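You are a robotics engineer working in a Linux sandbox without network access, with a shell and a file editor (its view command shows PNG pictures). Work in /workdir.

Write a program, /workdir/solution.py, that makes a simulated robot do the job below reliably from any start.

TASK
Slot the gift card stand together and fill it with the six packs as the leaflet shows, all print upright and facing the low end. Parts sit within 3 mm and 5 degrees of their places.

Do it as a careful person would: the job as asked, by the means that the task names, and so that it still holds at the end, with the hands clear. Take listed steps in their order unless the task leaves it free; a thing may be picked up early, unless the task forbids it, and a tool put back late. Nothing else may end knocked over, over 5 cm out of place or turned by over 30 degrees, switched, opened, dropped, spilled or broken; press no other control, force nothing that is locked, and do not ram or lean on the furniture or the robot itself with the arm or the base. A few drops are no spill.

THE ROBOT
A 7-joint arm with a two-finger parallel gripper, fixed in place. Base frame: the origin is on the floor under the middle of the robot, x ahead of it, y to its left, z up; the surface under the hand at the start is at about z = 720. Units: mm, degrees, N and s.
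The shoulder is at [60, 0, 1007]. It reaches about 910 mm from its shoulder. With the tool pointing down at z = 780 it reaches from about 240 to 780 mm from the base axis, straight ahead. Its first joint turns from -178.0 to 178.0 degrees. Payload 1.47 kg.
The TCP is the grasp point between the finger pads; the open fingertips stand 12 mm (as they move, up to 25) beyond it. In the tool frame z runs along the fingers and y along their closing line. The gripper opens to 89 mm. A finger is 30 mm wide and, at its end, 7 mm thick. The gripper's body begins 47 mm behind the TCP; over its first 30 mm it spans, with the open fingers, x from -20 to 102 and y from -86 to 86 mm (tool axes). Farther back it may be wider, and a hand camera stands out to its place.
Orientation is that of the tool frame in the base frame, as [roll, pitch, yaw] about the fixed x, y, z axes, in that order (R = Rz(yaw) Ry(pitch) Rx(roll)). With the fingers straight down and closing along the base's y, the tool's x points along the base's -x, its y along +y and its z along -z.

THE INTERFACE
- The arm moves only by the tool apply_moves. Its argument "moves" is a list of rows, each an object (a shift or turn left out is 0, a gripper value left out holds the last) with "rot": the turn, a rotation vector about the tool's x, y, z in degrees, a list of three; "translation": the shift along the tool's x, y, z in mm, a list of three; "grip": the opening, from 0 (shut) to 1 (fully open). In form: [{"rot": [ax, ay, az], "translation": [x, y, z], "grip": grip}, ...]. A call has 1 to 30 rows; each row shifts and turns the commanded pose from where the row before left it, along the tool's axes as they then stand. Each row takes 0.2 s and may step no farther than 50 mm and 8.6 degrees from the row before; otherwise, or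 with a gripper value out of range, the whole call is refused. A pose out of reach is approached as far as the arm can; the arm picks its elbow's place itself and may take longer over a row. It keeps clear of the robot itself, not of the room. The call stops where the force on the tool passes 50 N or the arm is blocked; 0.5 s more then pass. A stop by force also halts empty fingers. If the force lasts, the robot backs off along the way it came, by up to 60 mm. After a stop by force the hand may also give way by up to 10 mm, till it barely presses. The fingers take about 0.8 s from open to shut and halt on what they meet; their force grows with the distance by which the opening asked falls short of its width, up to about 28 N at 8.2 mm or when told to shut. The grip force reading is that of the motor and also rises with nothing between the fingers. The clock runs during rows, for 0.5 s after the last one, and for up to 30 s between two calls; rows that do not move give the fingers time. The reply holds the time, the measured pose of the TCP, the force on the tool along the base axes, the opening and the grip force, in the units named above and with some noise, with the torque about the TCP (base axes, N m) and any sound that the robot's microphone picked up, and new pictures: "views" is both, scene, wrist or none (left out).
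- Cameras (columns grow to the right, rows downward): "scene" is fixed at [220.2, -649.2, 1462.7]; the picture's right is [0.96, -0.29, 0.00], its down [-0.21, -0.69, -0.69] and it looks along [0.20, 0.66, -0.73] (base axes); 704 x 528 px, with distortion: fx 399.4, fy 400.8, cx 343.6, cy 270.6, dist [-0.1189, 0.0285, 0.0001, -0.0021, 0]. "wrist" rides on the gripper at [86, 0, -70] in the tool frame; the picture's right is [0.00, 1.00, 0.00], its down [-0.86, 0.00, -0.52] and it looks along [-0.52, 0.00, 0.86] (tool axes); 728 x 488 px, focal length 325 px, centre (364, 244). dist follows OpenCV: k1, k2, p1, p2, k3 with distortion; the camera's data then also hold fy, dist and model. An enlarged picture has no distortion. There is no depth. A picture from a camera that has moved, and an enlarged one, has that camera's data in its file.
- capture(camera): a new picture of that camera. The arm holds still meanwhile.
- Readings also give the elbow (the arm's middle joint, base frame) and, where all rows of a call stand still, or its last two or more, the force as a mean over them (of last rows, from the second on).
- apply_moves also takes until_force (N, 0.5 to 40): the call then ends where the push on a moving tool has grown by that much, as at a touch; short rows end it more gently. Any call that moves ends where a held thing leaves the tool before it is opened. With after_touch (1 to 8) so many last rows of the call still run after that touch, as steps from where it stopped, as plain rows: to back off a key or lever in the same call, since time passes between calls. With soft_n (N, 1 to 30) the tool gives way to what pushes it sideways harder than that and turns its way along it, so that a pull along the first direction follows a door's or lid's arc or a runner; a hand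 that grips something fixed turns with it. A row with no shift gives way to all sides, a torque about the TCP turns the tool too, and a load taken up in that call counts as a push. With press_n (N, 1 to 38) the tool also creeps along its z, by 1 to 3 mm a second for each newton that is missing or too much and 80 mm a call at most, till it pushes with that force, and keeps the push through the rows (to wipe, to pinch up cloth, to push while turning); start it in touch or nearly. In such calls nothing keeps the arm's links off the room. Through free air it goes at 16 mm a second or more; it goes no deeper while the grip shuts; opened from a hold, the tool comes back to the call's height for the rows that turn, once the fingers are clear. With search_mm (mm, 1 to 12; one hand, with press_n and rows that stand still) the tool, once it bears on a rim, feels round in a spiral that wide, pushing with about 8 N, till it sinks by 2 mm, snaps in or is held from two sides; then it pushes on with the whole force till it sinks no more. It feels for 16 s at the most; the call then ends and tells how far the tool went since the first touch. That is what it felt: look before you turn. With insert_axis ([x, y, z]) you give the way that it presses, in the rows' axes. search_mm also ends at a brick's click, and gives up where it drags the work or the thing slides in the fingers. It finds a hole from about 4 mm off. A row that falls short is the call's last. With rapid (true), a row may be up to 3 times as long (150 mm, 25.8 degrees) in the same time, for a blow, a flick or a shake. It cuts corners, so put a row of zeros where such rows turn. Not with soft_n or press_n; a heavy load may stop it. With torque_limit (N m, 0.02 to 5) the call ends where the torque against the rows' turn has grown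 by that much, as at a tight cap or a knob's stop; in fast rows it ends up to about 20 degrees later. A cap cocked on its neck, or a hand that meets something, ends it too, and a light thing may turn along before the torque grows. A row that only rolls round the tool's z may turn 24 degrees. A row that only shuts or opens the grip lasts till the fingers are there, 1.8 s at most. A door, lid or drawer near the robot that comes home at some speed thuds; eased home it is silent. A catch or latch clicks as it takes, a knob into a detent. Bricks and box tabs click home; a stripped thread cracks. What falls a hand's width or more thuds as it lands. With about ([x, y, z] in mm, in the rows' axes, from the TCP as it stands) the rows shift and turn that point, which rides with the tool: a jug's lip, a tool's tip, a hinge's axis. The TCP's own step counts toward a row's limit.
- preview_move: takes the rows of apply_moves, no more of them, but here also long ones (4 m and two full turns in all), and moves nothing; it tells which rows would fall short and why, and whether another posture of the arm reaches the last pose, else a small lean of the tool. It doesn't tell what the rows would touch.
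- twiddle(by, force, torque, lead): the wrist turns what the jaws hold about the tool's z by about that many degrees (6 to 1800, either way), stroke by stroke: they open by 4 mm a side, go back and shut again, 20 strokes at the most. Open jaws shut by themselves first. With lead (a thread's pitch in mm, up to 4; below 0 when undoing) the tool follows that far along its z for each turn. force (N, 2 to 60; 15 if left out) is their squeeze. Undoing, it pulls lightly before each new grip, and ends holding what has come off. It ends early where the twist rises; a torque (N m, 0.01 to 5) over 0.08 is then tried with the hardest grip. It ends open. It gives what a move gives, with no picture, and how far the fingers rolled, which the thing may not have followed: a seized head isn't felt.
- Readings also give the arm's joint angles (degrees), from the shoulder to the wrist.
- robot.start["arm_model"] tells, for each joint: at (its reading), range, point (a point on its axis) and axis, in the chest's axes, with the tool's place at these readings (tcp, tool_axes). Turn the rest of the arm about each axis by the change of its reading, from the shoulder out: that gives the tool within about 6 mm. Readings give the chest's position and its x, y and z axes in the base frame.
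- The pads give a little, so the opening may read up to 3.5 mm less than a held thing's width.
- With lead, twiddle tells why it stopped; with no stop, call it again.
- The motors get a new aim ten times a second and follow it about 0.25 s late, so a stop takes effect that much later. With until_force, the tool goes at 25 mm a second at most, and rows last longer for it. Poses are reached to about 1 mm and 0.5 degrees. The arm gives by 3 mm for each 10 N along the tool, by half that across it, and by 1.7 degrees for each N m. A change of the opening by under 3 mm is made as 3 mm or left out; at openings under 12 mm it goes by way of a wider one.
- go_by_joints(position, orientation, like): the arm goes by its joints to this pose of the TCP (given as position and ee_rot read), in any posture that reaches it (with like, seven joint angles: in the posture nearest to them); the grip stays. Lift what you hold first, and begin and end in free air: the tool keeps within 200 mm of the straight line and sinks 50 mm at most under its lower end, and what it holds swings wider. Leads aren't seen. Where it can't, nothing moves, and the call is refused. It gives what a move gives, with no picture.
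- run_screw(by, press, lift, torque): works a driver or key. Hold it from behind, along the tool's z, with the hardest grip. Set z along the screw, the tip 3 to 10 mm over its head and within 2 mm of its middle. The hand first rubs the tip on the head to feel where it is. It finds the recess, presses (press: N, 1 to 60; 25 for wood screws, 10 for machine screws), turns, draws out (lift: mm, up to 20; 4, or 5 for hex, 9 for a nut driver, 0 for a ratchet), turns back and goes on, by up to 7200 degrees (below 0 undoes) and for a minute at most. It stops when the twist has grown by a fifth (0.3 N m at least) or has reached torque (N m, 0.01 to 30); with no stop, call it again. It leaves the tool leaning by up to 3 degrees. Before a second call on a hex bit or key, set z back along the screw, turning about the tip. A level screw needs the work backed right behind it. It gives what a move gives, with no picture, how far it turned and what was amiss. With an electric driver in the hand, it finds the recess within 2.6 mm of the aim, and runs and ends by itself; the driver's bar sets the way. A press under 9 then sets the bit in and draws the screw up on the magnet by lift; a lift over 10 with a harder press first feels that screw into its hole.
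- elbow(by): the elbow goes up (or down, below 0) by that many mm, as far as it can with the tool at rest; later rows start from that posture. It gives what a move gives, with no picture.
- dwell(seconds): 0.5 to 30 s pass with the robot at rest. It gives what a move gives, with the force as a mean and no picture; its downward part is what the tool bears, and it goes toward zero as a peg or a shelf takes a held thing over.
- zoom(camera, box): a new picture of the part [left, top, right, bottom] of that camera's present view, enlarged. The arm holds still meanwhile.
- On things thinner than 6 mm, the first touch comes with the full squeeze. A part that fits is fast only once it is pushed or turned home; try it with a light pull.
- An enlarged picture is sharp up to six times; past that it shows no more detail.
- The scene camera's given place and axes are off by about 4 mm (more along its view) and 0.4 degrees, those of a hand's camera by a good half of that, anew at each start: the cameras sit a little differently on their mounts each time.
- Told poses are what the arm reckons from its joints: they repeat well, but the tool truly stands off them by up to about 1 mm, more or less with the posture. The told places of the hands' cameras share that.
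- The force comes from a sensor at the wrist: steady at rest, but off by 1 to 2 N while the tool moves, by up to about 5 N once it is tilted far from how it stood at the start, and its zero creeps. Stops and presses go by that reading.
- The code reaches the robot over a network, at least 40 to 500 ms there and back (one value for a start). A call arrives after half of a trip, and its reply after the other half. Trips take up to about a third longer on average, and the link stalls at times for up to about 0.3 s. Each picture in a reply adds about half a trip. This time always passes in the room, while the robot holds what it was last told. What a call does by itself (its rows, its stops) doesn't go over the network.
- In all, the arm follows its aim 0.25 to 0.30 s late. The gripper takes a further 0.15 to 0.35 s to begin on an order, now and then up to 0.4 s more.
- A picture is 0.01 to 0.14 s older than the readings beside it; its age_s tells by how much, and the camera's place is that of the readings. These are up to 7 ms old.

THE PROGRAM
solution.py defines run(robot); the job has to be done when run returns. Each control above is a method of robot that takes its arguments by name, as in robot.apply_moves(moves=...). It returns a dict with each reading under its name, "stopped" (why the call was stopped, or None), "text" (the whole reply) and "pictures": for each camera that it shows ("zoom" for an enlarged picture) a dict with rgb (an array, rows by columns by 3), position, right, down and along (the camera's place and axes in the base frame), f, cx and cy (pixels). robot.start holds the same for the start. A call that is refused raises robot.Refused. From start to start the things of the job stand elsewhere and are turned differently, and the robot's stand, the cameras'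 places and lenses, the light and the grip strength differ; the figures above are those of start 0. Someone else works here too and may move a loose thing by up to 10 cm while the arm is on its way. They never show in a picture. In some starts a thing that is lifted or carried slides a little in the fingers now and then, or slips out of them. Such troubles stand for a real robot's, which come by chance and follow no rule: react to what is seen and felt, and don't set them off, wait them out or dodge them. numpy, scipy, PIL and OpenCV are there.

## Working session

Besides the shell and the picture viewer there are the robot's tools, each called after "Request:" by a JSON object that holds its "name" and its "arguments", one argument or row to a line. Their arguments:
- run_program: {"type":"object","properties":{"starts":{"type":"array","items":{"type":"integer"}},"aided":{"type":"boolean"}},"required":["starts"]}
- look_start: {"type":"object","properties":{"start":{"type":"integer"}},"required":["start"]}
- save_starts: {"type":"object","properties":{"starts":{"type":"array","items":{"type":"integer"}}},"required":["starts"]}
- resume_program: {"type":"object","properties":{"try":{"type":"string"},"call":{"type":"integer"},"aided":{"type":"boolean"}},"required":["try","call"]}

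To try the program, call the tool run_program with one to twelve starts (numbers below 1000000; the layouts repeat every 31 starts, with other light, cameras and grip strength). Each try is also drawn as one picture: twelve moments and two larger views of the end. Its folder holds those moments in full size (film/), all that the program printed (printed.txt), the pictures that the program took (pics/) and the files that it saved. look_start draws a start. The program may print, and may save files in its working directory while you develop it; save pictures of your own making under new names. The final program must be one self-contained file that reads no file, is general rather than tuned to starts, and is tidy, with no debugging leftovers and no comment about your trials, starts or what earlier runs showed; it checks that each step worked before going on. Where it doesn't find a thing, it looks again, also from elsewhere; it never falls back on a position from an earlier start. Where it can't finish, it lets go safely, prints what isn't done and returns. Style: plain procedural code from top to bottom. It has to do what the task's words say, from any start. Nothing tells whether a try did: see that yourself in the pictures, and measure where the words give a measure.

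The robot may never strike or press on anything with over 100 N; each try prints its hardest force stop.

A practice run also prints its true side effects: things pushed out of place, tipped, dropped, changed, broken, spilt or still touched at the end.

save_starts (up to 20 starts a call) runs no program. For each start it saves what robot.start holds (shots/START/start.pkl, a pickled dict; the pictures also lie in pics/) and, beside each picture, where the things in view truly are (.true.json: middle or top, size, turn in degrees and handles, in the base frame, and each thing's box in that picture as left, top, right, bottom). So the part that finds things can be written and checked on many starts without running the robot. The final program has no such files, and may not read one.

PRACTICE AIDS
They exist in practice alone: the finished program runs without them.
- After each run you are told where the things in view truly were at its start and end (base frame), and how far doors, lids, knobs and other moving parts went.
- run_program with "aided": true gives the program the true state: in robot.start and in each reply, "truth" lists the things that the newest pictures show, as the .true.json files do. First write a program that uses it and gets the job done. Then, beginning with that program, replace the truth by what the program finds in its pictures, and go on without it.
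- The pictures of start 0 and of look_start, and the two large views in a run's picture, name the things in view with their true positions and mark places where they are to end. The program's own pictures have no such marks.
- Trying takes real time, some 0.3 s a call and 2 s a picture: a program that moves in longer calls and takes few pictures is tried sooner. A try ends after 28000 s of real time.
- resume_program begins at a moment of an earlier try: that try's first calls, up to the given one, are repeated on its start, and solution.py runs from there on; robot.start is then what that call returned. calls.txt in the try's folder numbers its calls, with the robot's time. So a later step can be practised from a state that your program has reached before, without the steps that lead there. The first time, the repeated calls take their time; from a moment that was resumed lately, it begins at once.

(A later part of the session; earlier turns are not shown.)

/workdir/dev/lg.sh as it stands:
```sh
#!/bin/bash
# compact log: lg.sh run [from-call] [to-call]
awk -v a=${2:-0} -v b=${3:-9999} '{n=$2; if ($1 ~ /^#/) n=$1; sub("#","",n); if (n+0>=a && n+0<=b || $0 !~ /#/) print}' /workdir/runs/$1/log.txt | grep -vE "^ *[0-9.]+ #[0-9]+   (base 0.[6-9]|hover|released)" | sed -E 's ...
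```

Request:
{"name": "run_program", "arguments": {
  "starts": [6,24,1,2,4,8,11,12],
  "aided": true
}}

```text
start 6: the program ran to its end; ended at 875 s after 397 calls; force stops 0; side effects: none; picture: runs/022_start6/film.png
truly, at the start (base frame, mm): stepped side panel middle [619.0, 187.0, 789.0], turned -45.0 degrees; stepped side panel middle [651.0, 155.0, 789.0], turned -45.0 degrees; low front panel middle [684.0, 122.0, 747.0], turned -135.0 degrees; divider panel middle [716.0, 90.0, 761.0], turned -135.0 degrees; divider panel middle [749.0, 57.0, 761.0], turned -135.0 degrees; tall header panel middle [781.0, 25.0, 805.0], turned -135.0 degrees; gift card pack middle [516.0, 622.0, 734.0], turned -172.0 degrees; gift card pack middle [448.0, 434.0, 771.0], turned 165.0 degrees; gift card pack middle [223.0, 446.0, 771.0], turned -69.0 degrees; gift card pack middle [552.0, 469.0, 771.0], turned 52.0 degrees; gift card pack middle [409.0, 375.0, 771.0], turned -65.0 degrees; gift card pack middle [241.0, 596.0, 729.0], turned 58.0 degrees; stepped stand base middle [555.0, 307.0, 771.0], turned -45.0 degrees; card stand kit board middle [555.0, 307.0, 732.0], turned -45.0 degrees
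truly, at the end (base frame, mm): stepped side panel middle [503.0, 359.0, 797.0], turned -45.0 degrees; stepped side panel middle [607.0, 255.0, 797.0], turned -45.0 degrees; low front panel middle [527.0, 280.0, 763.0], turned -45.0 degrees; divider panel middle [546.0, 298.0, 777.0], turned 135.0 degrees; divider panel middle [564.0, 316.0, 805.0], turned 135.0 degrees; tall header panel middle [583.0, 334.0, 877.0], turned -45.0 degrees; gift card pack middle [508.0, 317.0, 787.0], turned -45.0 degrees; gift card pack middle [565.0, 260.0, 787.0], turned -45.0 degrees; gift card pack middle [527.0, 335.0, 815.0], turned -45.0 degrees; gift card pack middle [582.0, 279.0, 815.0], turned -45.0 degrees; gift card pack middle [546.0, 354.0, 843.0], turned -45.0 degrees; gift card pack middle [601.0, 298.0, 843.0], turned -45.0 degrees; stepped stand base middle [555.0, 307.0, 771.0], turned -45.0 degrees; card stand kit board middle [555.0, 307.0, 732.0], turned -45.0 degrees
truly, parts that move: embossing roller carrier plate slides from 0 (shut) to 250 (open) mm: 0 at the start, 0 to 0 on the way, 0 at the end
The stand is built and filled.
real 878 {'apply_moves': 691, 'go_by_joints': 2, 'zoom': 75, 'elbow': 3}

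start 24: the program ran to its end; ended at 2027 s after 1399 calls; force stops 0; side effects: none; picture: runs/022_start24/film.png
truly, at the start (base frame, mm): stepped side panel middle [513.0, 293.0, 789.0], turned -45.0 degrees; stepped side panel middle [545.0, 261.0, 789.0], turned -45.0 degrees; low front panel middle [578.0, 228.0, 747.0], turned -135.0 degrees; divider panel middle [610.0, 196.0, 761.0], turned -135.0 degrees; divider panel middle [643.0, 163.0, 761.0], turned -135.0 degrees; tall header panel middle [675.0, 131.0, 805.0], turned -135.0 degrees; gift card pack middle [306.0, 511.0, 771.0], turned 33.0 degrees; gift card pack middle [552.0, 589.0, 734.0], turned 177.0 degrees; gift card pack middle [142.0, 556.0, 771.0], turned 130.0 degrees; gift card pack middle [282.0, 646.0, 771.0], turned 4.0 degrees; gift card pack middle [273.0, 409.0, 771.0], turned 35.0 degrees; gift card pack middle [478.0, 567.0, 771.0], turned -49.0 degrees
truly, at the end (base frame, mm): stepped side panel middle [396.0, 466.0, 797.0], turned -45.0 degrees; stepped side panel middle [501.0, 362.0, 797.0], turned -45.0 degrees; low front panel middle [344.0, 493.0, 748.0], turned -108.0 degrees; divider panel middle [439.0, 405.0, 777.0], turned -45.0 degrees; divider panel middle [458.0, 423.0, 805.0], turned -45.0 degrees; tall header panel middle [476.0, 443.0, 877.0], turned -45.0 degrees; gift card pack middle [306.0, 512.0, 771.0], turned 34.0 degrees; gift card pack middle [378.0, 596.0, 738.0], turned -135.0 degrees; gift card pack middle [142.0, 556.0, 771.0], turned 130.0 degrees; gift card pack middle [282.0, 646.0, 771.0], turned 4.0 degrees; gift card pack middle [273.0, 409.0, 771.0], turned 35.0 degrees; gift card pack middle [224.0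, 467.0, 771.0], turned -45.0 degrees; stepped stand base middle [449.0, 414.0, 771.0], turned -45.0 degrees; card stand kit board middle [449.0, 414.0, 732.0], turned -45.0 degrees
Not in place: front, purple, teal, orange, green, red, blue
real 1458 {'apply_moves': 1196, 'go_by_joints': 2, 'zoom': 77, 'elbow': 16}

start 1: the program ran to its end; ended at 552 s after 267 calls; force stops 0; side effects: none; picture: runs/022_start1/film.png
truly, at the start (base frame, mm): stepped side panel middle [513.0, 293.0, 789.0], turned -45.0 degrees; stepped side panel middle [545.0, 261.0, 789.0], turned -45.0 degrees; low front panel middle [578.0, 228.0, 747.0], turned -135.0 degrees; divider panel middle [610.0, 196.0, 761.0], turned -135.0 degrees; divider panel middle [643.0, 163.0, 761.0], turned -135.0 degrees; tall header panel middle [675.0, 131.0, 805.0], turned -135.0 degrees; gift card pack middle [440.0, 554.0, 771.0], turned -33.0 degrees; gift card pack middle [144.0, 715.0, 729.0], turned -91.0 degrees; gift card pack middle [262.0, 492.0, 771.0], turned 110.0 degrees; gift card pack middle [365.0, 522.0, 771.0], turned 38.0 degrees; gift card pack middle [149.0, 541.0, 771.0], turned 122.0 degrees; gift card pack middle [291.0, 660.0, 771.0], turned -106.0 degrees
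truly, at the end (base frame, mm): stepped side panel middle [397.0, 465.0, 797.0], turned -45.0 degrees; stepped side panel middle [501.0, 361.0, 797.0], turned -45.0 degrees; divider panel middle [440.0, 404.0, 777.0], turned -45.0 degrees; divider panel middle [459.0, 422.0, 805.0], turned -45.0 degrees; tall header panel middle [475.0, 440.0, 877.0], turned -45.0 degrees; gift card pack middle [440.0, 554.0, 771.0], turned -33.0 degrees; gift card pack middle [663.0, 372.0, 738.0], turned -45.0 degrees; gift card pack middle [262.0, 492.0, 771.0], turned 110.0 degrees; gift card pack middle [365.0, 522.0, 771.0], turned 38.0 degrees; gift card pack middle [149.0, 541.0, 771.0], turned 122.0 degrees; gift card pack middle [291.0, 660.0, 771.0], turned -106.0 degrees; stepped stand base middle [449.0, 414.0, 771.0], turned -45.0 degrees; card stand kit board middle [449.0, 414.0, 732.0], turned -45.0 degrees
truly, parts that move: embossing roller carrier plate slides from 0 (shut) to 250 (open) mm: 0 at the start, 0 to 0 on the way, 0 at the end
Not in place: front, purple, teal, orange, green, red, blue
real 608 {'apply_moves': 447, 'go_by_joints': 4, 'zoom': 59, 'elbow': 3}

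start 2: the program ran to its end; ended at 722 s after 361 calls; force stops 0; side effects: none; picture: runs/022_start2/film.png
truly, at the start (base frame, mm): stepped side panel middle [513.0, 223.0, 789.0], turned -45.0 degrees; stepped side panel middle [545.0, 190.0, 789.0], turned -45.0 degrees; low front panel middle [578.0, 158.0, 747.0], turned -135.0 degrees; divider panel middle [610.0, 125.0, 761.0], turned -135.0 degrees; divider panel middle [643.0, 92.0, 761.0], turned -135.0 degrees; tall header panel middle [675.0, 60.0, 805.0], turned -135.0 degrees; gift card pack middle [387.0, 539.0, 771.0], turned 47.0 degrees; gift card pack middle [328.0, 672.0, 771.0], turned 147.0 degrees; gift card pack middle [110.0, 488.0, 771.0], turned 0.0 degrees; gift card pack middle [402.0, 661.0, 762.0], turned -41.0 degrees; gift card pack middle [264.0, 371.0, 771.0], turned 60.0 degrees; gift card pack middle [269.0, 573.0, 771.0], turned -21.0 degrees; stepped stand base middle [449.0, 343.0, 771.0], turned -45.0 degrees; card stand kit board middle [449.0, 343.0, 732.0], turned -45.0 degrees
truly, at the end (base frame, mm): stepped side panel middle [398.0, 395.0, 797.0], turned -45.0 degrees; stepped side panel middle [502.0, 290.0, 797.0], turned -45.0 degrees; low front panel middle [423.0, 315.0, 763.0], turned -45.0 degrees; divider panel middle [441.0, 333.0, 777.0], turned -45.0 degrees; divider panel middle [459.0, 351.0, 805.0], turned -45.0 degrees; tall header panel middle [478.0, 370.0, 877.0], turned -45.0 degrees; gift card pack middle [403.0, 351.0, 787.0], turned -44.0 degrees; gift card pack middle [460.0, 296.0, 787.0], turned -45.0 degrees; gift card pack middle [421.0, 371.0, 815.0], turned -45.0 degrees; gift card pack middle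 [479.0, 314.0, 815.0], turned -45.0 degrees; gift card pack middle [440.0, 389.0, 843.0], turned -45.0 degrees; gift card pack middle [496.0, 333.0, 843.0], turned -45.0 degrees; stepped stand base middle [449.0, 343.0, 771.0], turned -45.0 degrees; card stand kit board middle [449.0, 343.0, 732.0], turned -45.0 degrees
The stand is built and filled.
real 736 {'apply_moves': 587, 'go_by_joints': 3, 'zoom': 64, 'elbow': 5}

start 4: the program ran to its end; ended at 599 s after 282 calls; force stops 0; side effects: cs header is still touched; picture: runs/022_start4/film.png
truly, at the start (base frame, mm): stepped side panel middle [477.0, 258.0, 789.0], turned -45.0 degrees; stepped side panel middle [510.0, 225.0, 789.0], turned -45.0 degrees; low front panel middle [542.0, 193.0, 747.0], turned -135.0 degrees; divider panel middle [575.0, 160.0, 761.0], turned -135.0 degrees; divider panel middle [607.0, 128.0, 761.0], turned -135.0 degrees; tall header panel middle [640.0, 95.0, 805.0], turned -135.0 degrees; gift card pack middle [279.0, 485.0, 771.0], turned 13.0 degrees; gift card pack middle [361.0, 519.0, 771.0], turned -123.0 degrees; gift card pack middle [243.0, 411.0, 771.0], turned 41.0 degrees; gift card pack middle [468.0, 521.0, 771.0], turned 75.0 degrees; gift card pack middle [166.0, 467.0, 771.0], turned 105.0 degrees; gift card pack middle [377.0, 624.0, 771.0], turned 168.0 degrees; stepped stand base middle [414.0, 378.0, 771.0], turned -45.0 degrees; card stand kit board middle [414.0, 378.0, 732.0], turned -45.0 degrees
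truly, at the end (base frame, mm): stepped side panel middle [399.0, 497.0, 799.0], turned -99.0 degrees; stepped side panel middle [376.0, 352.0, 818.0], turned -99.0 degrees; low front panel middle [351.0, 423.0, 773.0], turned -98.0 degrees; divider panel middle [375.0, 423.0, 790.0], turned -99.0 degrees; divider panel middle [400.0, 423.0, 817.0], turned -100.0 degrees; tall header panel middle [422.0, 433.0, 890.0], turned -101.0 degrees; gift card pack middle [278.0, 486.0, 771.0], turned 13.0 degrees; gift card pack middle [350.0, 534.0, 771.0], turned -152.0 degrees; gift card pack middle [243.0, 412.0, 771.0], turned 41.0 degrees; gift card pack middle [527.0, 554.0, 729.0], turned 123.0 degrees; gift card pack middle [418.0, 460.0, 848.0], turned -100.0 degrees; gift card pack middle [376.0, 625.0, 771.0], turned 168.0 degrees; stepped stand base middle [388.0, 417.0, 779.0], turned -99.0 degrees; card stand kit board middle [413.0, 379.0, 732.0], turned -45.0 degrees; card stand leaflet middle [422.0, 820.0, 853.0], turned -40.0 degrees
Not in place: teal, orange, green, red, blue
real 695 {'apply_moves': 525, 'go_by_joints': 5, 'zoom': 71, 'elbow': 10}

start 8: the program ran to its end; ended at 732 s after 347 calls; force stops 0; side effects: none; picture: runs/022_start8/film.png
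truly, at the start (base frame, mm): stepped side panel middle [470.0, -305.0, 789.0], turned -90.0 degrees; stepped side panel middle [470.0, -351.0, 789.0], turned -90.0 degrees; low front panel middle [470.0, -397.0, 747.0], turned 180.0 degrees; divider panel middle [470.0, -443.0, 761.0], turned 180.0 degrees; divider panel middle [470.0, -489.0, 761.0], turned 180.0 degrees; tall header panel middle [470.0, -535.0, 805.0], turned 180.0 degrees; gift card pack middle [658.0, 155.0, 771.0], turned 71.0 degrees; gift card pack middle [634.0, -195.0, 771.0], turned -128.0 degrees; gift card pack middle [406.0, 111.0, 771.0], turned -47.0 degrees; gift card pack middle [574.0, 116.0, 771.0], turned 100.0 degrees; gift card pack middle [467.0, 27.0, 771.0], turned -111.0 degrees; gift card pack middle [649.0, -6.0, 771.0], turned -101.0 degrees
truly, at the end (base frame, mm): stepped side panel middle [510.0, -99.0, 797.0], turned -90.0 degrees; stepped side panel middle [509.0, -247.0, 797.0], turned -90.0 degrees; low front panel middle [470.0, -174.0, 763.0], turned -90.0 degrees; divider panel middle [497.0, -174.0, 777.0], turned -90.0 degrees; divider panel middle [523.0, -173.0, 805.0], turned 90.0 degrees; tall header panel middle [549.0, -173.0, 877.0], turned -90.0 degrees; gift card pack middle [483.0, -135.0, 787.0], turned -90.0 degrees; gift card pack middle [484.0, -215.0, 787.0], turned -90.0 degrees; gift card pack middle [510.0, -134.0, 815.0], turned -91.0 degrees; gift card pack middle [511.0, -215.0, 815.0], turned -90.0 degrees; gift card pack middle [535.0, -135.0, 843.0], turned -90.0 degrees; gift card pack middle [536.0, -215.0, 843.0], turned -90.0 degrees; stepped stand base middle [510.0, -175.0, 771.0], turned -90.0 degrees; card stand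 kit board middle [510.0, -175.0, 732.0], turned -90.0 degrees; card stand leaflet middle [798.0, -36.0, 853.0], turned -88.0 degrees
The stand is built and filled.
real 738 {'apply_moves': 594, 'go_by_joints': 1, 'zoom': 69, 'elbow': 2}

start 11: the program ran to its end; ended at 895 s after 379 calls; force stops 0; side effects: none; picture: runs/022_start11/film.png
truly, at the start (base frame, mm): stepped side panel middle [470.0, -205.0, 789.0], turned -90.0 degrees; stepped side panel middle [470.0, -251.0, 789.0], turned -90.0 degrees; low front panel middle [470.0, -297.0, 747.0], turned -180.0 degrees; divider panel middle [470.0, -343.0, 761.0], turned -180.0 degrees; divider panel middle [470.0, -389.0, 761.0], turned -180.0 degrees; tall header panel middle [470.0, -435.0, 805.0], turned -180.0 degrees; gift card pack middle [718.0, 114.0, 762.0], turned -129.0 degrees; gift card pack middle [698.0, -23.0, 734.0], turned -37.0 degrees; gift card pack middle [413.0, 70.0, 771.0], turned 125.0 degrees; gift card pack middle [717.0, 310.0, 762.0], turned -118.0 degrees; gift card pack middle [437.0, 349.0, 729.0], turned -138.0 degrees; gift card pack middle [540.0, 88.0, 771.0], turned -70.0 degrees; stepped stand base middle [510.0, -75.0, 771.0], turned -90.0 degrees; card stand kit board middle [510.0, -75.0, 732.0], turned -90.0 degrees
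truly, at the end (base frame, mm): stepped side panel middle [510.0, 0.0, 797.0], turned -90.0 degrees; stepped side panel middle [510.0, -148.0, 797.0], turned -90.0 degrees; low front panel middle [472.0, -74.0, 763.0], turned -90.0 degrees; divider panel middle [497.0, -74.0, 777.0], turned -90.0 degrees; divider panel middle [523.0, -74.0, 805.0], turned -90.0 degrees; tall header panel middle [549.0, -74.0, 877.0], turned -90.0 degrees; gift card pack middle [484.0, -35.0, 787.0], turned -90.0 degrees; gift card pack middle [484.0, -116.0, 787.0], turned -90.0 degrees; gift card pack middle [509.0, -34.0, 815.0], turned -90.0 degrees; gift card pack middle [510.0, -115.0, 815.0], turned -90.0 degrees; gift card pack middle [535.0, -36.0, 843.0], turned -90.0 degrees; gift card pack middle [536.0, -115.0, 843.0], turned -90.0 degrees; stepped stand base middle [510.0, -75.0, 771.0], turned -90.0 degrees; card stand kit board middle [510.0, -75.0, 732.0], turned -90.0 degrees
truly, parts that move: embossing roller carrier plate slides from 0 (shut) to 250 (open) mm: 0 at the start, 0 to 0 on the way, 0 at the end
The stand is built and filled.
real 837 {'apply_moves': 652, 'go_by_joints': 8, 'zoom': 98, 'elbow': 5}

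start 12: the program ran to its end; ended at 674 s after 349 calls; force stops 0; side effects: none; picture: runs/022_start12/film.png
truly, at the start (base frame, mm): stepped side panel middle [470.0, -205.0, 789.0], turned -90.0 degrees; stepped side panel middle [470.0, -251.0, 789.0], turned -90.0 degrees; low front panel middle [470.0, -297.0, 747.0], turned -180.0 degrees; divider panel middle [470.0, -343.0, 761.0], turned -180.0 degrees; divider panel middle [470.0, -389.0, 761.0], turned -180.0 degrees; tall header panel middle [470.0, -435.0, 805.0], turned -180.0 degrees; gift card pack middle [589.0, 54.0, 771.0], turned 6.0 degrees; gift card pack middle [715.0, 118.0, 762.0], turned -13.0 degrees; gift card pack middle [407.0, 263.0, 771.0], turned 98.0 degrees; gift card pack middle [482.0, 288.0, 771.0], turned 9.0 degrees; gift card pack middle [395.0, 59.0, 771.0], turned 73.0 degrees; gift card pack middle [635.0, 199.0, 771.0], turned 135.0 degrees; stepped stand base middle [510.0, -75.0, 771.0], turned -90.0 degrees; card stand kit board middle [510.0, -75.0, 732.0], turned -90.0 degrees
truly, at the end (base frame, mm): stepped side panel middle [510.0, -1.0, 797.0], turned -90.0 degrees; stepped side panel middle [510.0, -149.0, 797.0], turned -90.0 degrees; low front panel middle [471.0, -74.0, 763.0], turned -90.0 degrees; divider panel middle [497.0, -74.0, 777.0], turned -90.0 degrees; divider panel middle [522.0, -74.0, 805.0], turned -90.0 degrees; tall header panel middle [548.0, -76.0, 877.0], turned -90.0 degrees; gift card pack middle [483.0, -35.0, 787.0], turned -90.0 degrees; gift card pack middle [484.0, -115.0, 787.0], turned -90.0 degrees; gift card pack middle [509.0, -34.0, 815.0], turned -91.0 degrees; gift card pack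 middle [510.0, -115.0, 815.0], turned -90.0 degrees; gift card pack middle [535.0, -35.0, 843.0], turned -90.0 degrees; gift card pack middle [536.0, -114.0, 843.0], turned -90.0 degrees; stepped stand base middle [510.0, -75.0, 771.0], turned -90.0 degrees; card stand kit board middle [510.0, -75.0, 732.0], turned -90.0 degrees
The stand is built and filled.
real 708 {'apply_moves': 554, 'go_by_joints': 6, 'zoom': 69, 'elbow': 3}
```

```bash
cd /workdir; echo == 4; W=210 dev/lg.sh 022_start4 195 290 | cut -c1-210 | grep -v print; 
```

```text
== 4
 449.6 #197 down 0 e[0.3,-0.2,0.3] r[0.1,0.2,0] F[-2.1,-0.2,0.1] T[0.01,-0.02,-0.04] w4.0 
 449.6 #199 rise 1.15
 449.6 #199 above 0.88
 #201 apply_moves: out of reach,approached as far as the arm can: row 6 (row 6: joint 5,6 at its end (1 is at the shoulder); short by 5.0 mm and 0.0 degrees)
 460.3 #203 placed left side 0.59 [-0.3,0.1,0] [0,-0.1,0]
 460.3 #203 placed header 0.84 [-0.4,-0.1,0.3] [0,0.1,0.3]
 460.3 #203 placed right side 0.65 [-0.1,-0.1,0] [0.3,0,0.1]
 460.3 #203 placed front 0.86 [0.4,-0.4,-0.5] [0.1,0.2,0.2]
 460.3 #203 PART purple w58 z[0,0.34,-0.94] cam[0,-0.9,-0.3] plumb20
 #206 elbow: out of reach,approached as far as the arm can: row 1
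 470.8 #207 standoff 0.82 [0.1,0.5,-0.5] [-0.1,0.1,-0.6]
 479.1 #210 gripped 58.00 19.30
 #213 elbow: out of reach,approached as far as the arm can: row 1
 489.9 #214 hold 0.75 [0.6,3.9,0.3] [-1.3,-0.1,-0.1]
 #216 elbow: out of reach,approached as far as the arm can: row 1
 494.2 #217 hold 0.85 [0,0.1,-2.3] [-0.7,0.1,0.1]
 503.4 #220 down 0 e[0.6,0.4,0.4] r[0.2,-0.1,-0.1] F[-0.6,-0.1,-0.2] T[-0.01,-0.09,-0.05] w58.0 
 503.4 #221 hold 0.72 [0,-0.4,0.2] [-0.6,0,0]
 503.4 #221 above 0.60
 #225 elbow: out of reach,approached as far as the arm can: row 1
 512.8 #226 placed purple 0.81 [0.7,0.5,0] [0.8,0,-0.1]
 512.8 #226 PART teal None
 512.8 #226 ASIDE teal w18 z[0,0,-1] cam[1,0,0] plumb0 [260,-120,42.5] [0,0,0]
 #228 apply_moves: out of reach,approached as far as the arm can: row 6 (row 6: joint 6 at its end (1 is at the shoulder); short by 12.0 mm and 1.0 degrees)
 #229 apply_moves: out of reach,approached as far as the arm can: row 1 (row 1: joint 6 at its end (1 is at the shoulder); short by 20.0 mm and 2.0 degrees)
 #230 apply_moves: out of reach,approached as far as the arm can: row 1 (row 1: joint 6 at its end (1 is at the shoulder); short by 20.0 mm and 2.0 degrees)
 520.6 #230 PART teal None
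 520.6 #230 ASIDE teal w58 z[0,0,-1] cam[0,-1,0] plumb0 [260,-120,42.5] [0,0,0]
 #232 apply_moves: out of reach,approached as far as the arm can: row 1 (row 1: joint 6 at its end (1 is at the shoulder); short by 12.0 mm and 6.0 degrees)
 #233 apply_moves: out of reach,approached as far as the arm can: row 1 (row 1: joint 6 at its end (1 is at the shoulder); short by 12.0 mm and 6.0 degrees)
 #234 apply_moves: out of reach,approached as far as the arm can: row 1 (row 1: joint 6 at its end (1 is at the shoulder); short by 13.0 mm and 6.0 degrees)
 526.3 #234 PART teal None
 526.3 #234 ASIDE teal w18 z[0,0,-1] cam[-1,0,0] plumb0 [260,-120,42.5] [0,0,0]
 #236 apply_moves: out of reach,approached as far as the arm can: row 1 (row 1: joint 6 at its end (1 is at the shoulder); short by 6.0 mm and 5.0 degrees)
 #238 apply_moves: out of reach,approached as far as the arm can: row 3 (row 3: joint 6 at its end (1 is at the shoulder); short by 5.0 mm and 5.0 degrees)
 #240 apply_moves: stopped in row 4: the held thing left the tool; the commanded pose is now the measured one
 538.2 #240 PART teal None
 538.2 #240 ASIDE teal w58 z[0,0,-1] cam[0,1,0] plumb0 [260,-120,42.5] [0,0,0]
 #242 apply_moves: out of reach,approached as far as the arm can: row 2 (row 2: joint 6 at its end (1 is at the shoulder); short by 6.0 mm and 6.0 degrees)
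 #244 apply_moves: out of reach,approached as far as the arm can: row 4 (row 4: the arm is stretched; short by 5.0 mm and 3.0 degrees)
 #245 apply_moves: out of reach,approached as far as the arm can: row 1 (row 1: the arm is stretched; short by 7.0 mm and 6.0 degrees)
 548.2 #245 PART teal None
 548.2 #245 ASIDE teal w18 z[-0.26,0,-0.97] cam[1,0,-0.3] plumb15 [260,-120,42.5] [0,0,0]
 #247 apply_moves: out of reach,approached as far as the arm can: row 1 (row 1: the arm is stretched; short by 10.0 mm and 6.0 degrees)
 #248 apply_moves: out of reach,approached as far as the arm can: row 1 (row 1: the arm is stretched; short by 9.0 mm and 5.0 degrees)
 #249 apply_moves: out of reach,approached as far as the arm can: row 1 (row 1: the arm is stretched; short by 10.0 mm and 6.0 degrees)
 555.0 #249 PART teal None
 555.0 #249 ASIDE teal w18 z[-0.26,0,-0.97] cam[-1,0,0.3] plumb15 [260,-120,42.5] [0,0,0]
 #251 apply_moves: out of reach,approached as far as the arm can: row 1 (row 1: the arm is stretched; short by 15.0 mm and 5.0 degrees)
 #252 apply_moves: out of reach,approached as far as the arm can: row 1 (row 1: the arm is stretched; short by 14.0 mm and 5.0 degrees)
 #253 apply_moves: out of reach,approached as far as the arm can: row 1 (row 1: the arm is stretched; short by 14.0 mm and 5.0 degrees)
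 560.2 #253 PART teal None
 560.2 #253 ASIDE teal w18 z[-0.5,0,-0.87] cam[0.9,0,-0.5] plumb30 [260,-120,42.5] [0,0,0]
 #255 apply_moves: out of reach,approached as far as the arm can: row 1 (row 1: the arm is stretched; short by 8.0 mm and 4.0 degrees)
 #256 apply_moves: out of reach,approached as far as the arm can: row 1 (row 1: the arm is stretched; short by 8.0 mm and 4.0 degrees)
 #257 apply_moves: out of reach,approached as far as the arm can: row 1 (row 1: the arm is stretched; short by 7.0 mm and 3.0 degrees)
 566.5 #257 PART teal None
 566.5 #257 ASIDE teal w18 z[-0.5,0,-0.87] cam[-0.9,0,0.5] plumb30 [260,-120,42.5] [0,0,0]
 #259 apply_moves: out of reach,approached as far as the arm can: row 1 (row 1: the arm is stretched; short by 17.0 mm and 5.0 degrees)
 #260 apply_moves: out of reach,approached as far as the arm can: row 1 (row 1: the arm is stretched; short by 17.0 mm and 5.0 degrees)
 #261 apply_moves: out of reach,approached as far as the arm can: row 1 (row 1: the arm is stretched; short by 18.0 mm and 5.0 degrees)
 571.5 #261 PART teal None
 571.5 #261 ASIDE teal w18 z[-0.71,0,-0.71] cam[0.7,0,-0.7] plumb45 [260,-120,42.5] [0,0,0]
 #263 apply_moves: out of reach,approached as far as the arm can: row 1 (row 1: the arm is stretched; short by 10.0 mm and 5.0 degrees)
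 #264 apply_moves: out of reach,approached as far as the arm can: row 1 (row 1: the arm is stretched; short by 10.0 mm and 5.0 degrees)
 #265 apply_moves: out of reach,approached as far as the arm can: row 1 (row 1: the arm is stretched; short by 10.0 mm and 5.0 degrees)
 577.0 #265 PART teal None
 577.0 #265 ASIDE teal w18 z[-0.71,0,-0.71] cam[-0.7,0,0.7] plumb45 [260,-120,42.5] [0,0,0]
 #267 apply_moves: out of reach,approached as far as the arm can: row 1 (row 1: the arm is stretched; short by 17.0 mm and 4.0 degrees)
 #268 apply_moves: out of reach,approached as far as the arm can: row 1 (row 1: the arm is stretched; short by 17.0 mm and 4.0 degrees)
 #269 apply_moves: out of reach,approached as far as the arm can: row 1 (row 1: the arm is stretched; short by 17.0 mm and 5.0 degrees)
 582.4 #269 PART teal None
 582.4 #269 ASIDE teal w18 z[-0.87,0,-0.5] cam[-0.5,0,0.9] plumb60 [260,-120,42.5] [0,0,0]
 #271 apply_moves: out of reach,approached as far as the arm can: row 1 (row 1: the arm is stretched; short by 17.0 mm and 4.0 degrees)
 #272 apply_moves: out of reach,approached as far as the arm can: row 1 (row 1: the arm is stretched; short by 17.0 mm and 4.0 degrees)
 #273 apply_moves: out of reach,approached as far as the arm can: row 1 (row 1: the arm is stretched; short by 19.0 mm and 0.0 degrees)
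 588.2 #273 UNWIND 250 1320 [70,79.3,-110,27.8,-91.2,-92.3,165.4]
 #274 apply_moves: out of reach,approached as far as the arm can: row 1 (row 1: the arm is stretched; short by 17.0 mm and 4.0 degrees)
 589.8 #274 PART teal None
 589.8 #274 ASIDE teal None None
 #275 apply_moves: out of reach,approached as far as the arm can: row 1 (row 1: the arm is stretched; short by 10.0 mm and 0.0 degrees)
```

```bash
cd /workdir; echo == 1; W=190 dev/lg.sh 022_start1 180 290 | grep -v print; echo == 24;  W=190 dev/lg.sh 022_start24 170 330 | grep -v print | head -70
```

```text
== 1
 388.1 #181 placed right side 0.59 [-0.5,-0.5,0.3] [0.6,0,0.2]
 388.1 #181 placed left side 0.62 [-0.3,-0.4,0.2] [0.4,0,0.1]
 388.1 #181 placed header 0.79 [1.6,0,1.2] [0.1,0,0]
 388.1 #181 placed front divider 0.82 [0.6,-0.6,0.4] [0.1,-0.1,-0.2]
 388.1 #181 PART header w4 z[-0.26,0,-0.97] cam[1,0,-0.3] plumb15
 388.1 #181 NUDGE header [-1.09 1.28 -1.24]
 399.4 #185 standoff 0.84 [0.3,-1.2,0] [-0.1,0,0]
 406.5 #188 gripped 3.90 26.20
 415.2 #193 placed left side 0.59 [-0.3,0.1,0.1] [-0.2,-0.1,0]
 415.2 #193 placed header 0.81 [-1.1,0.1,0.4] [0,0,-0.1]
 415.2 #193 placed right side 0.68 [-0.2,-0.3,0] [-0.3,-0.1,0.1]
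 415.2 #193 PART front w4 z[-0.88,0,-0.47] cam[-0.5,0,0.9] plumb62
 #197 elbow: out of reach,approached as far as the arm can: row 1
 426.8 #198 standoff 0.86 [-0.2,-0.7,0.1] [0.3,0,0.1]
 433.7 #201 gripped 3.90 25.60
 444.6 #207 UNWIND 250 1320 [106.7,20.4,-125.7,127.7,-93,-65.1,74.4]
 #208 apply_moves: out of reach,approached as far as the arm can: row 14 (row 14: joint 1,5 at its end (1 is at the shoulder); short by 15.0 mm and 8.0 degrees)
 #209 apply_moves: out of reach,approached as far as the arm can: row 1 (row 1: joint 1,5 at its end (1 is at the shoulder); short by 20.0 mm and 0.0 degrees)
 449.4 #209 UNWIND 250 1320 [176.4,-63.1,-119.5,40.5,-174.7,-87.4,94.3]
 #210 apply_moves: out of reach,approached as far as the arm can: row 1 (row 1: joint 1,5 at its end (1 is at the shoulder); short by 19.0 mm and 0.0 degrees)
 464.6 #215 UNWIND 250 1320 [161.5,-36.5,-112.3,81.3,-156.2,-57,-115.4]
 #216 apply_moves: out of reach,approached as far as the arm can: row 13 (row 13: joint 1,5,7 at its end (1 is at the shoulder); short by 7.0 mm and 6.0 degrees)
 #217 apply_moves: out of reach,approached as far as the arm can: row 1 (row 1: joint 1,5,7 at its end (1 is at the shoulder); short by 12.0 mm and 0.0 degrees)
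 469.1 #217 UNWIND 250 1320 [175.7,-56,-110.1,54.6,-176.5,-76.6,-173.7]
 #218 apply_moves: out of reach,approached as far as the arm can: row 1 (row 1: joint 1,5,7 at its end (1 is at the shoulder); short by 7.0 mm and 4.0 degrees)
 #219 apply_moves: out of reach,approached as far as the arm can: row 1 (row 1: joint 1,5,7 at its end (1 is at the shoulder); short by 8.0 mm and 5.0 degrees)
 #220 apply_moves: out of reach,approached as far as the arm can: row 1 (row 1: joint 1,5,7 at its end (1 is at the shoulder); short by 8.0 mm and 5.0 degrees)
 #221 apply_moves: out of reach,approached as far as the arm can: row 1 (row 1: joint 1,5,7 at its end (1 is at the shoulder); short by 8.0 mm and 5.0 degrees)
 #222 apply_moves: out of reach,approached as far as the arm can: row 1 (row 1: joint 1,5,7 at its end (1 is at the shoulder); short by 8.0 mm and 5.0 degrees)
 #223 apply_moves: out of reach,approached as far as the arm can: row 1 (row 1: joint 1,5,7 at its end (1 is at the shoulder); short by 8.0 mm and 5.0 degrees)
 #224 apply_moves: out of reach,approached as far as the arm can: row 1 (row 1: joint 1,5,7 at its end (1 is at the shoulder); short by 11.0 mm and 6.0 degrees)
 #225 apply_moves: out of reach,approached as far as the arm can: row 1 (row 1: joint 1,5,7 at its end (1 is at the shoulder); short by 11.0 mm and 6.0 degrees)
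 #226 apply_moves: out of reach,approached as far as the arm can: row 1 (row 1: joint 1,5,7 at its end (1 is at the shoulder); short by 11.0 mm and 6.0 degrees)
 478.6 #226 LOST front F[-0.2,-0.2,-1] T[0.04,0.07,-0.03] w3.9 
 #227 apply_moves: heard: thud
 #230 apply_moves: out of reach,approached as far as the arm can: row 1 (row 1: joint 1,5,7 at its end (1 is at the shoulder); short by 12.0 mm and 6.0 degrees)
 #231 apply_moves: out of reach,approached as far as the arm can: row 1 (row 1: joint 1,5,7 at its end (1 is at the shoulder); short by 13.0 mm and 6.0 degrees)
 #232 apply_moves: out of reach,approached as far as the arm can: row 1 (row 1: joint 1,5,7 at its end (1 is at the shoulder); short by 12.0 mm and 6.0 degrees)
 #233 apply_moves: out of reach,approached as far as the arm can: row 1 (row 1: joint 1,5,7 at its end (1 is at the shoulder); short by 15.0 mm and 7.0 degrees)
 #234 apply_moves: out of reach,approached as far as the arm can: row 1 (row 1: joint 1,5,7 at its end (1 is at the shoulder); short by 15.0 mm and 7.0 degrees)
 495.6 #236 UNWIND 0 1150 [25.4,5.5,-7.9,96.3,57,90.8,-25.3]
 544.1 #256 found front [0.29,0.26,0.21,0.68] [-96.3,188.6,-7.5] [9.8,122.9,122]
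 544.1 #256 PART front None
== 24
 409.7 #172 standoff 0.85 [0.1,-0.9,0] [-0.3,0,0]
 417.2 #175 gripped 3.90 25.70
 425.2 #179 rise 0.37
 429.0 #182 rise 1.69
 441.8 #186 down 0 e[0.1,0.4,1.3] r[-0.1,0,-0.1] F[-0.4,1.1,-0.6] T[-0.06,0.02,0.13] w3.9 
 441.8 #188 rise 1.37
 441.8 #188 above 1.48
 453.8 #192 placed front divider 0.81 [-0.2,0.3,0.1] [0,0,-0.1]
 453.8 #192 placed right side 0.56 [-0.1,0,0.1] [0,0,0]
 453.8 #192 placed left side 0.63 [-0.2,0.2,0.1] [0,-0.1,-0.1]
 453.8 #192 placed header 0.84 [0,0.2,0.5] [0,0,-0.1]
 453.8 #192 PART front w4 z[-0.82,0,-0.57] cam[-0.6,0,0.8] plumb55
 #195 elbow: out of reach,approached as far as the arm can: row 1
 465.2 #196 standoff 0.85 [0.2,0.4,0] [0,0,-0.1]
 472.9 #199 gripped 3.90 25.80
 485.0 #205 UNWIND 250 1320 [99.3,22.5,-119.8,119.8,-101.3,-67.7,84.8]
 #206 apply_moves: out of reach,approached as far as the arm can: row 14 (row 14: joint 6 at its end (1 is at the shoulder); short by 4.0 mm and 2.0 degrees)
 #207 apply_moves: out of reach,approached as far as the arm can: row 1 (row 1: joint 5,6 at its end (1 is at the shoulder); short by 11.0 mm and 0.0 degrees)
 #210 apply_moves: out of reach,approached as far as the arm can: row 14 (row 14: joint 5,6,7 at its end (1 is at the shoulder); short by 6.0 mm and 6.0 degrees)
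 #211 apply_moves: out of reach,approached as far as the arm can: row 2 (row 2: joint 5,7 at its end (1 is at the shoulder); short by 10.0 mm and 1.0 degrees)
 #212 apply_moves: out of reach,approached as far as the arm can: row 1 (row 1: joint 5,7 at its end (1 is at the shoulder); short by 17.0 mm and 6.0 degrees)
 #213 apply_moves: out of reach,approached as far as the arm can: row 1 (row 1: joint 5,7 at its end (1 is at the shoulder); short by 17.0 mm and 6.0 degrees)
 #214 apply_moves: out of reach,approached as far as the arm can: row 1 (row 1: joint 5,7 at its end (1 is at the shoulder); short by 17.0 mm and 6.0 degrees)
 #215 apply_moves: out of reach,approached as far as the arm can: row 1 (row 1: joint 5,7 at its end (1 is at the shoulder); short by 18.0 mm and 6.0 degrees)
 #216 apply_moves: out of reach,approached as far as the arm can: row 1 (row 1: joint 5,7 at its end (1 is at the shoulder); short by 18.0 mm and 6.0 degrees)
 #217 apply_moves: out of reach,approached as far as the arm can: row 1 (row 1: joint 5,7 at its end (1 is at the shoulder); short by 18.0 mm and 6.0 degrees)
 #218 apply_moves: out of reach,approached as far as the arm can: row 1 (row 1: joint 5,7 at its end (1 is at the shoulder); short by 11.0 mm and 5.0 degrees)
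 #219 apply_moves: out of reach,approached as far as the arm can: row 1 (row 1: joint 5,7 at its end (1 is at the shoulder); short by 11.0 mm and 5.0 degrees)
 #220 apply_moves: out of reach,approached as far as the arm can: row 1 (row 1: joint 5,7 at its end (1 is at the shoulder); short by 11.0 mm and 5.0 degrees)
 516.9 #220 LOST front F[-0.5,0.9,-0.4] T[-0.08,0.02,0.08] w3.9 
 #224 apply_moves: out of reach,approached as far as the arm can: row 1 (row 1: joint 5,7 at its end (1 is at the shoulder); short by 11.0 mm and 5.0 degrees)
 #225 apply_moves: out of reach,approached as far as the arm can: row 1 (row 1: joint 5,7 at its end (1 is at the shoulder); short by 11.0 mm and 5.0 degrees)
 #226 apply_moves: out of reach,approached as far as the arm can: row 1 (row 1: joint 5,7 at its end (1 is at the shoulder); short by 12.0 mm and 6.0 degrees)
 #227 apply_moves: out of reach,approached as far as the arm can: row 1 (row 1: joint 5,7 at its end (1 is at the shoulder); short by 14.0 mm and 6.0 degrees)
 #228 apply_moves: out of reach,approached as far as the arm can: row 1 (row 1: joint 5,7 at its end (1 is at the shoulder); short by 14.0 mm and 6.0 degrees)
 #229 apply_moves: out of reach,approached as far as the arm can: row 1 (row 1: joint 5,7 at its end (1 is at the shoulder); short by 14.0 mm and 6.0 degrees)
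 #230 apply_moves: out of reach,approached as far as the arm can: row 1 (row 1: joint 5,7 at its end (1 is at the shoulder); short by 8.0 mm and 5.0 degrees)
 #231 apply_moves: out of reach,approached as far as the arm can: row 1 (row 1: joint 5,7 at its end (1 is at the shoulder); short by 8.0 mm and 5.0 degrees)
 #232 apply_moves: out of reach,approached as far as the arm can: row 1 (row 1: joint 5,7 at its end (1 is at the shoulder); short by 8.0 mm and 5.0 degrees)
 #233 apply_moves: out of reach,approached as far as the arm can: row 1 (row 1: joint 5,7 at its end (1 is at the shoulder); short by 18.0 mm and 6.0 degrees)
 #234 apply_moves: out of reach,approached as far as the arm can: row 1 (row 1: joint 5,7 at its end (1 is at the shoulder); short by 17.0 mm and 6.0 degrees)
 #235 apply_moves: out of reach,approached as far as the arm can: row 1 (row 1: joint 5,7 at its end (1 is at the shoulder); short by 17.0 mm and 6.0 degrees)
 #236 apply_moves: out of reach,approached as far as the arm can: row 1 (row 1: joint 5,7 at its end (1 is at the shoulder); short by 9.0 mm and 5.0 degrees)
 #237 apply_moves: out of reach,approached as far as the arm can: row 1 (row 1: joint 5,7 at its end (1 is at the shoulder); short by 9.0 mm and 5.0 degrees)
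 #238 apply_moves: out of reach,approached as far as the arm can: row 1 (row 1: joint 5,7 at its end (1 is at the shoulder); short by 9.0 mm and 5.0 degrees)
 #239 apply_moves: out of reach,approached as far as the arm can: row 1 (row 1: joint 5,7 at its end (1 is at the shoulder); short by 11.0 mm and 6.0 degrees)
 #240 apply_moves: out of reach,approached as far as the arm can: row 1 (row 1: joint 5,7 at its end (1 is at the shoulder); short by 11.0 mm and 6.0 degrees)
 #241 apply_moves: out of reach,approached as far as the arm can: row 1 (row 1: joint 5,7 at its end (1 is at the shoulder); short by 10.0 mm and 6.0 degrees)
 #242 apply_moves: out of reach,approached as far as the arm can: row 1 (row 1: joint 5,7 at its end (1 is at the shoulder); short by 15.0 mm and 7.0 degrees)
 #243 apply_moves: out of reach,approached as far as the arm can: row 1 (row 1: joint 5,7 at its end (1 is at the shoulder); short by 15.0 mm and 7.0 degrees)
 #244 apply_moves: out of reach,approached as far as the arm can: row 1 (row 1: joint 5,7 at its end (1 is at the shoulder); short by 15.0 mm and 7.0 degrees)
 #245 apply_moves: out of reach,approached as far as the arm can: row 1 (row 1: joint 5,7 at its end (1 is at the shoulder); short by 8.0 mm and 5.0 degrees)
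 #246 apply_moves: out of reach,approached as far as the arm can: row 1 (row 1: joint 5,7 at its end (1 is at the shoulder); short by 8.0 mm and 5.0 degrees)
 #247 apply_moves: out of reach,approached as far as the arm can: row 1 (row 1: joint 5,7 at its end (1 is at the shoulder); short by 8.0 mm and 5.0 degrees)
 #248 apply_moves: out of reach,approached as far as the arm can: row 1 (row 1: joint 5,7 at its end (1 is at the shoulder); short by 19.0 mm and 7.0 degrees)
 #249 apply_moves: out of reach,approached as far as the arm can: row 1 (row 1: joint 5,7 at its end (1 is at the shoulder); short by 19.0 mm and 7.0 degrees)
 #250 apply_moves: out of reach,approached as far as the arm can: row 1 (row 1: joint 5,7 at its end (1 is at the shoulder); short by 19.0 mm and 7.0 degrees)
 #251 apply_moves: out of reach,approached as far as the arm can: row 1 (row 1: joint 5,7 at its end (1 is at the shoulder); short by 21.0 mm and 6.0 degrees)
 #252 apply_moves: out of reach,approached as far as the arm can: row 1 (row 1: joint 5,7 at its end (1 is at the shoulder); short by 20.0 mm and 6.0 degrees)
 #253 apply_moves: out of reach,approached as far as the arm can: row 1 (row 1: joint 5,7 at its end (1 is at the shoulder); short by 20.0 mm and 6.0 degrees)
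 #254 apply_moves: out of reach,approached as far as the arm can: row 1 (row 1: joint 5,7 at its end (1 is at the shoulder); short by 8.0 mm and 7.0 degrees)
 #255 apply_moves: out of reach,approached as far as the arm can: row 1 (row 1: joint 5,7 at its end (1 is at the shoulder); short by 8.0 mm and 7.0 degrees)
 #256 apply_moves: out of reach,approached as far as the arm can: row 1 (row 1: joint 5,7 at its end (1 is at the shoulder); short by 8.0 mm and 7.0 degrees)
 #257 apply_moves: out of reach,approached as far as the arm can: row 1 (row 1: joint 5,7 at its end (1 is at the shoulder); short by 12.0 mm and 5.0 degrees)
 #258 apply_moves: out of reach,approached as far as the arm can: row 1 (row 1: joint 5,7 at its end (1 is at the shoulder); short by 12.0 mm and 5.0 degrees)
 #259 apply_moves: out of reach,approached as far as the arm can: row 1 (row 1: joint 5,7 at its end (1 is at the shoulder); short by 12.0 mm and 5.0 degrees)
 #260 apply_moves: out of reach,approached as far as the arm can: row 1 (row 1: joint 5,7 at its end (1 is at the shoulder); short by 10.0 mm and 7.0 degrees)
 #262 apply_moves: out of reach,approached as far as the arm can: row 1 (row 1: joint 5,7 at its end (1 is at the shoulder); short by 10.0 mm and 7.0 degrees)
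 #264 apply_moves: out of reach,approached as far as the arm can: row 1 (row 1: joint 5,7 at its end (1 is at the shoulder); short by 10.0 mm and 7.0 degrees)
 #266 apply_moves: out of reach,approached as far as the arm can: row 1 (row 1: joint 5,7 at its end (1 is at the shoulder); short by 11.0 mm and 6.0 degrees)
```

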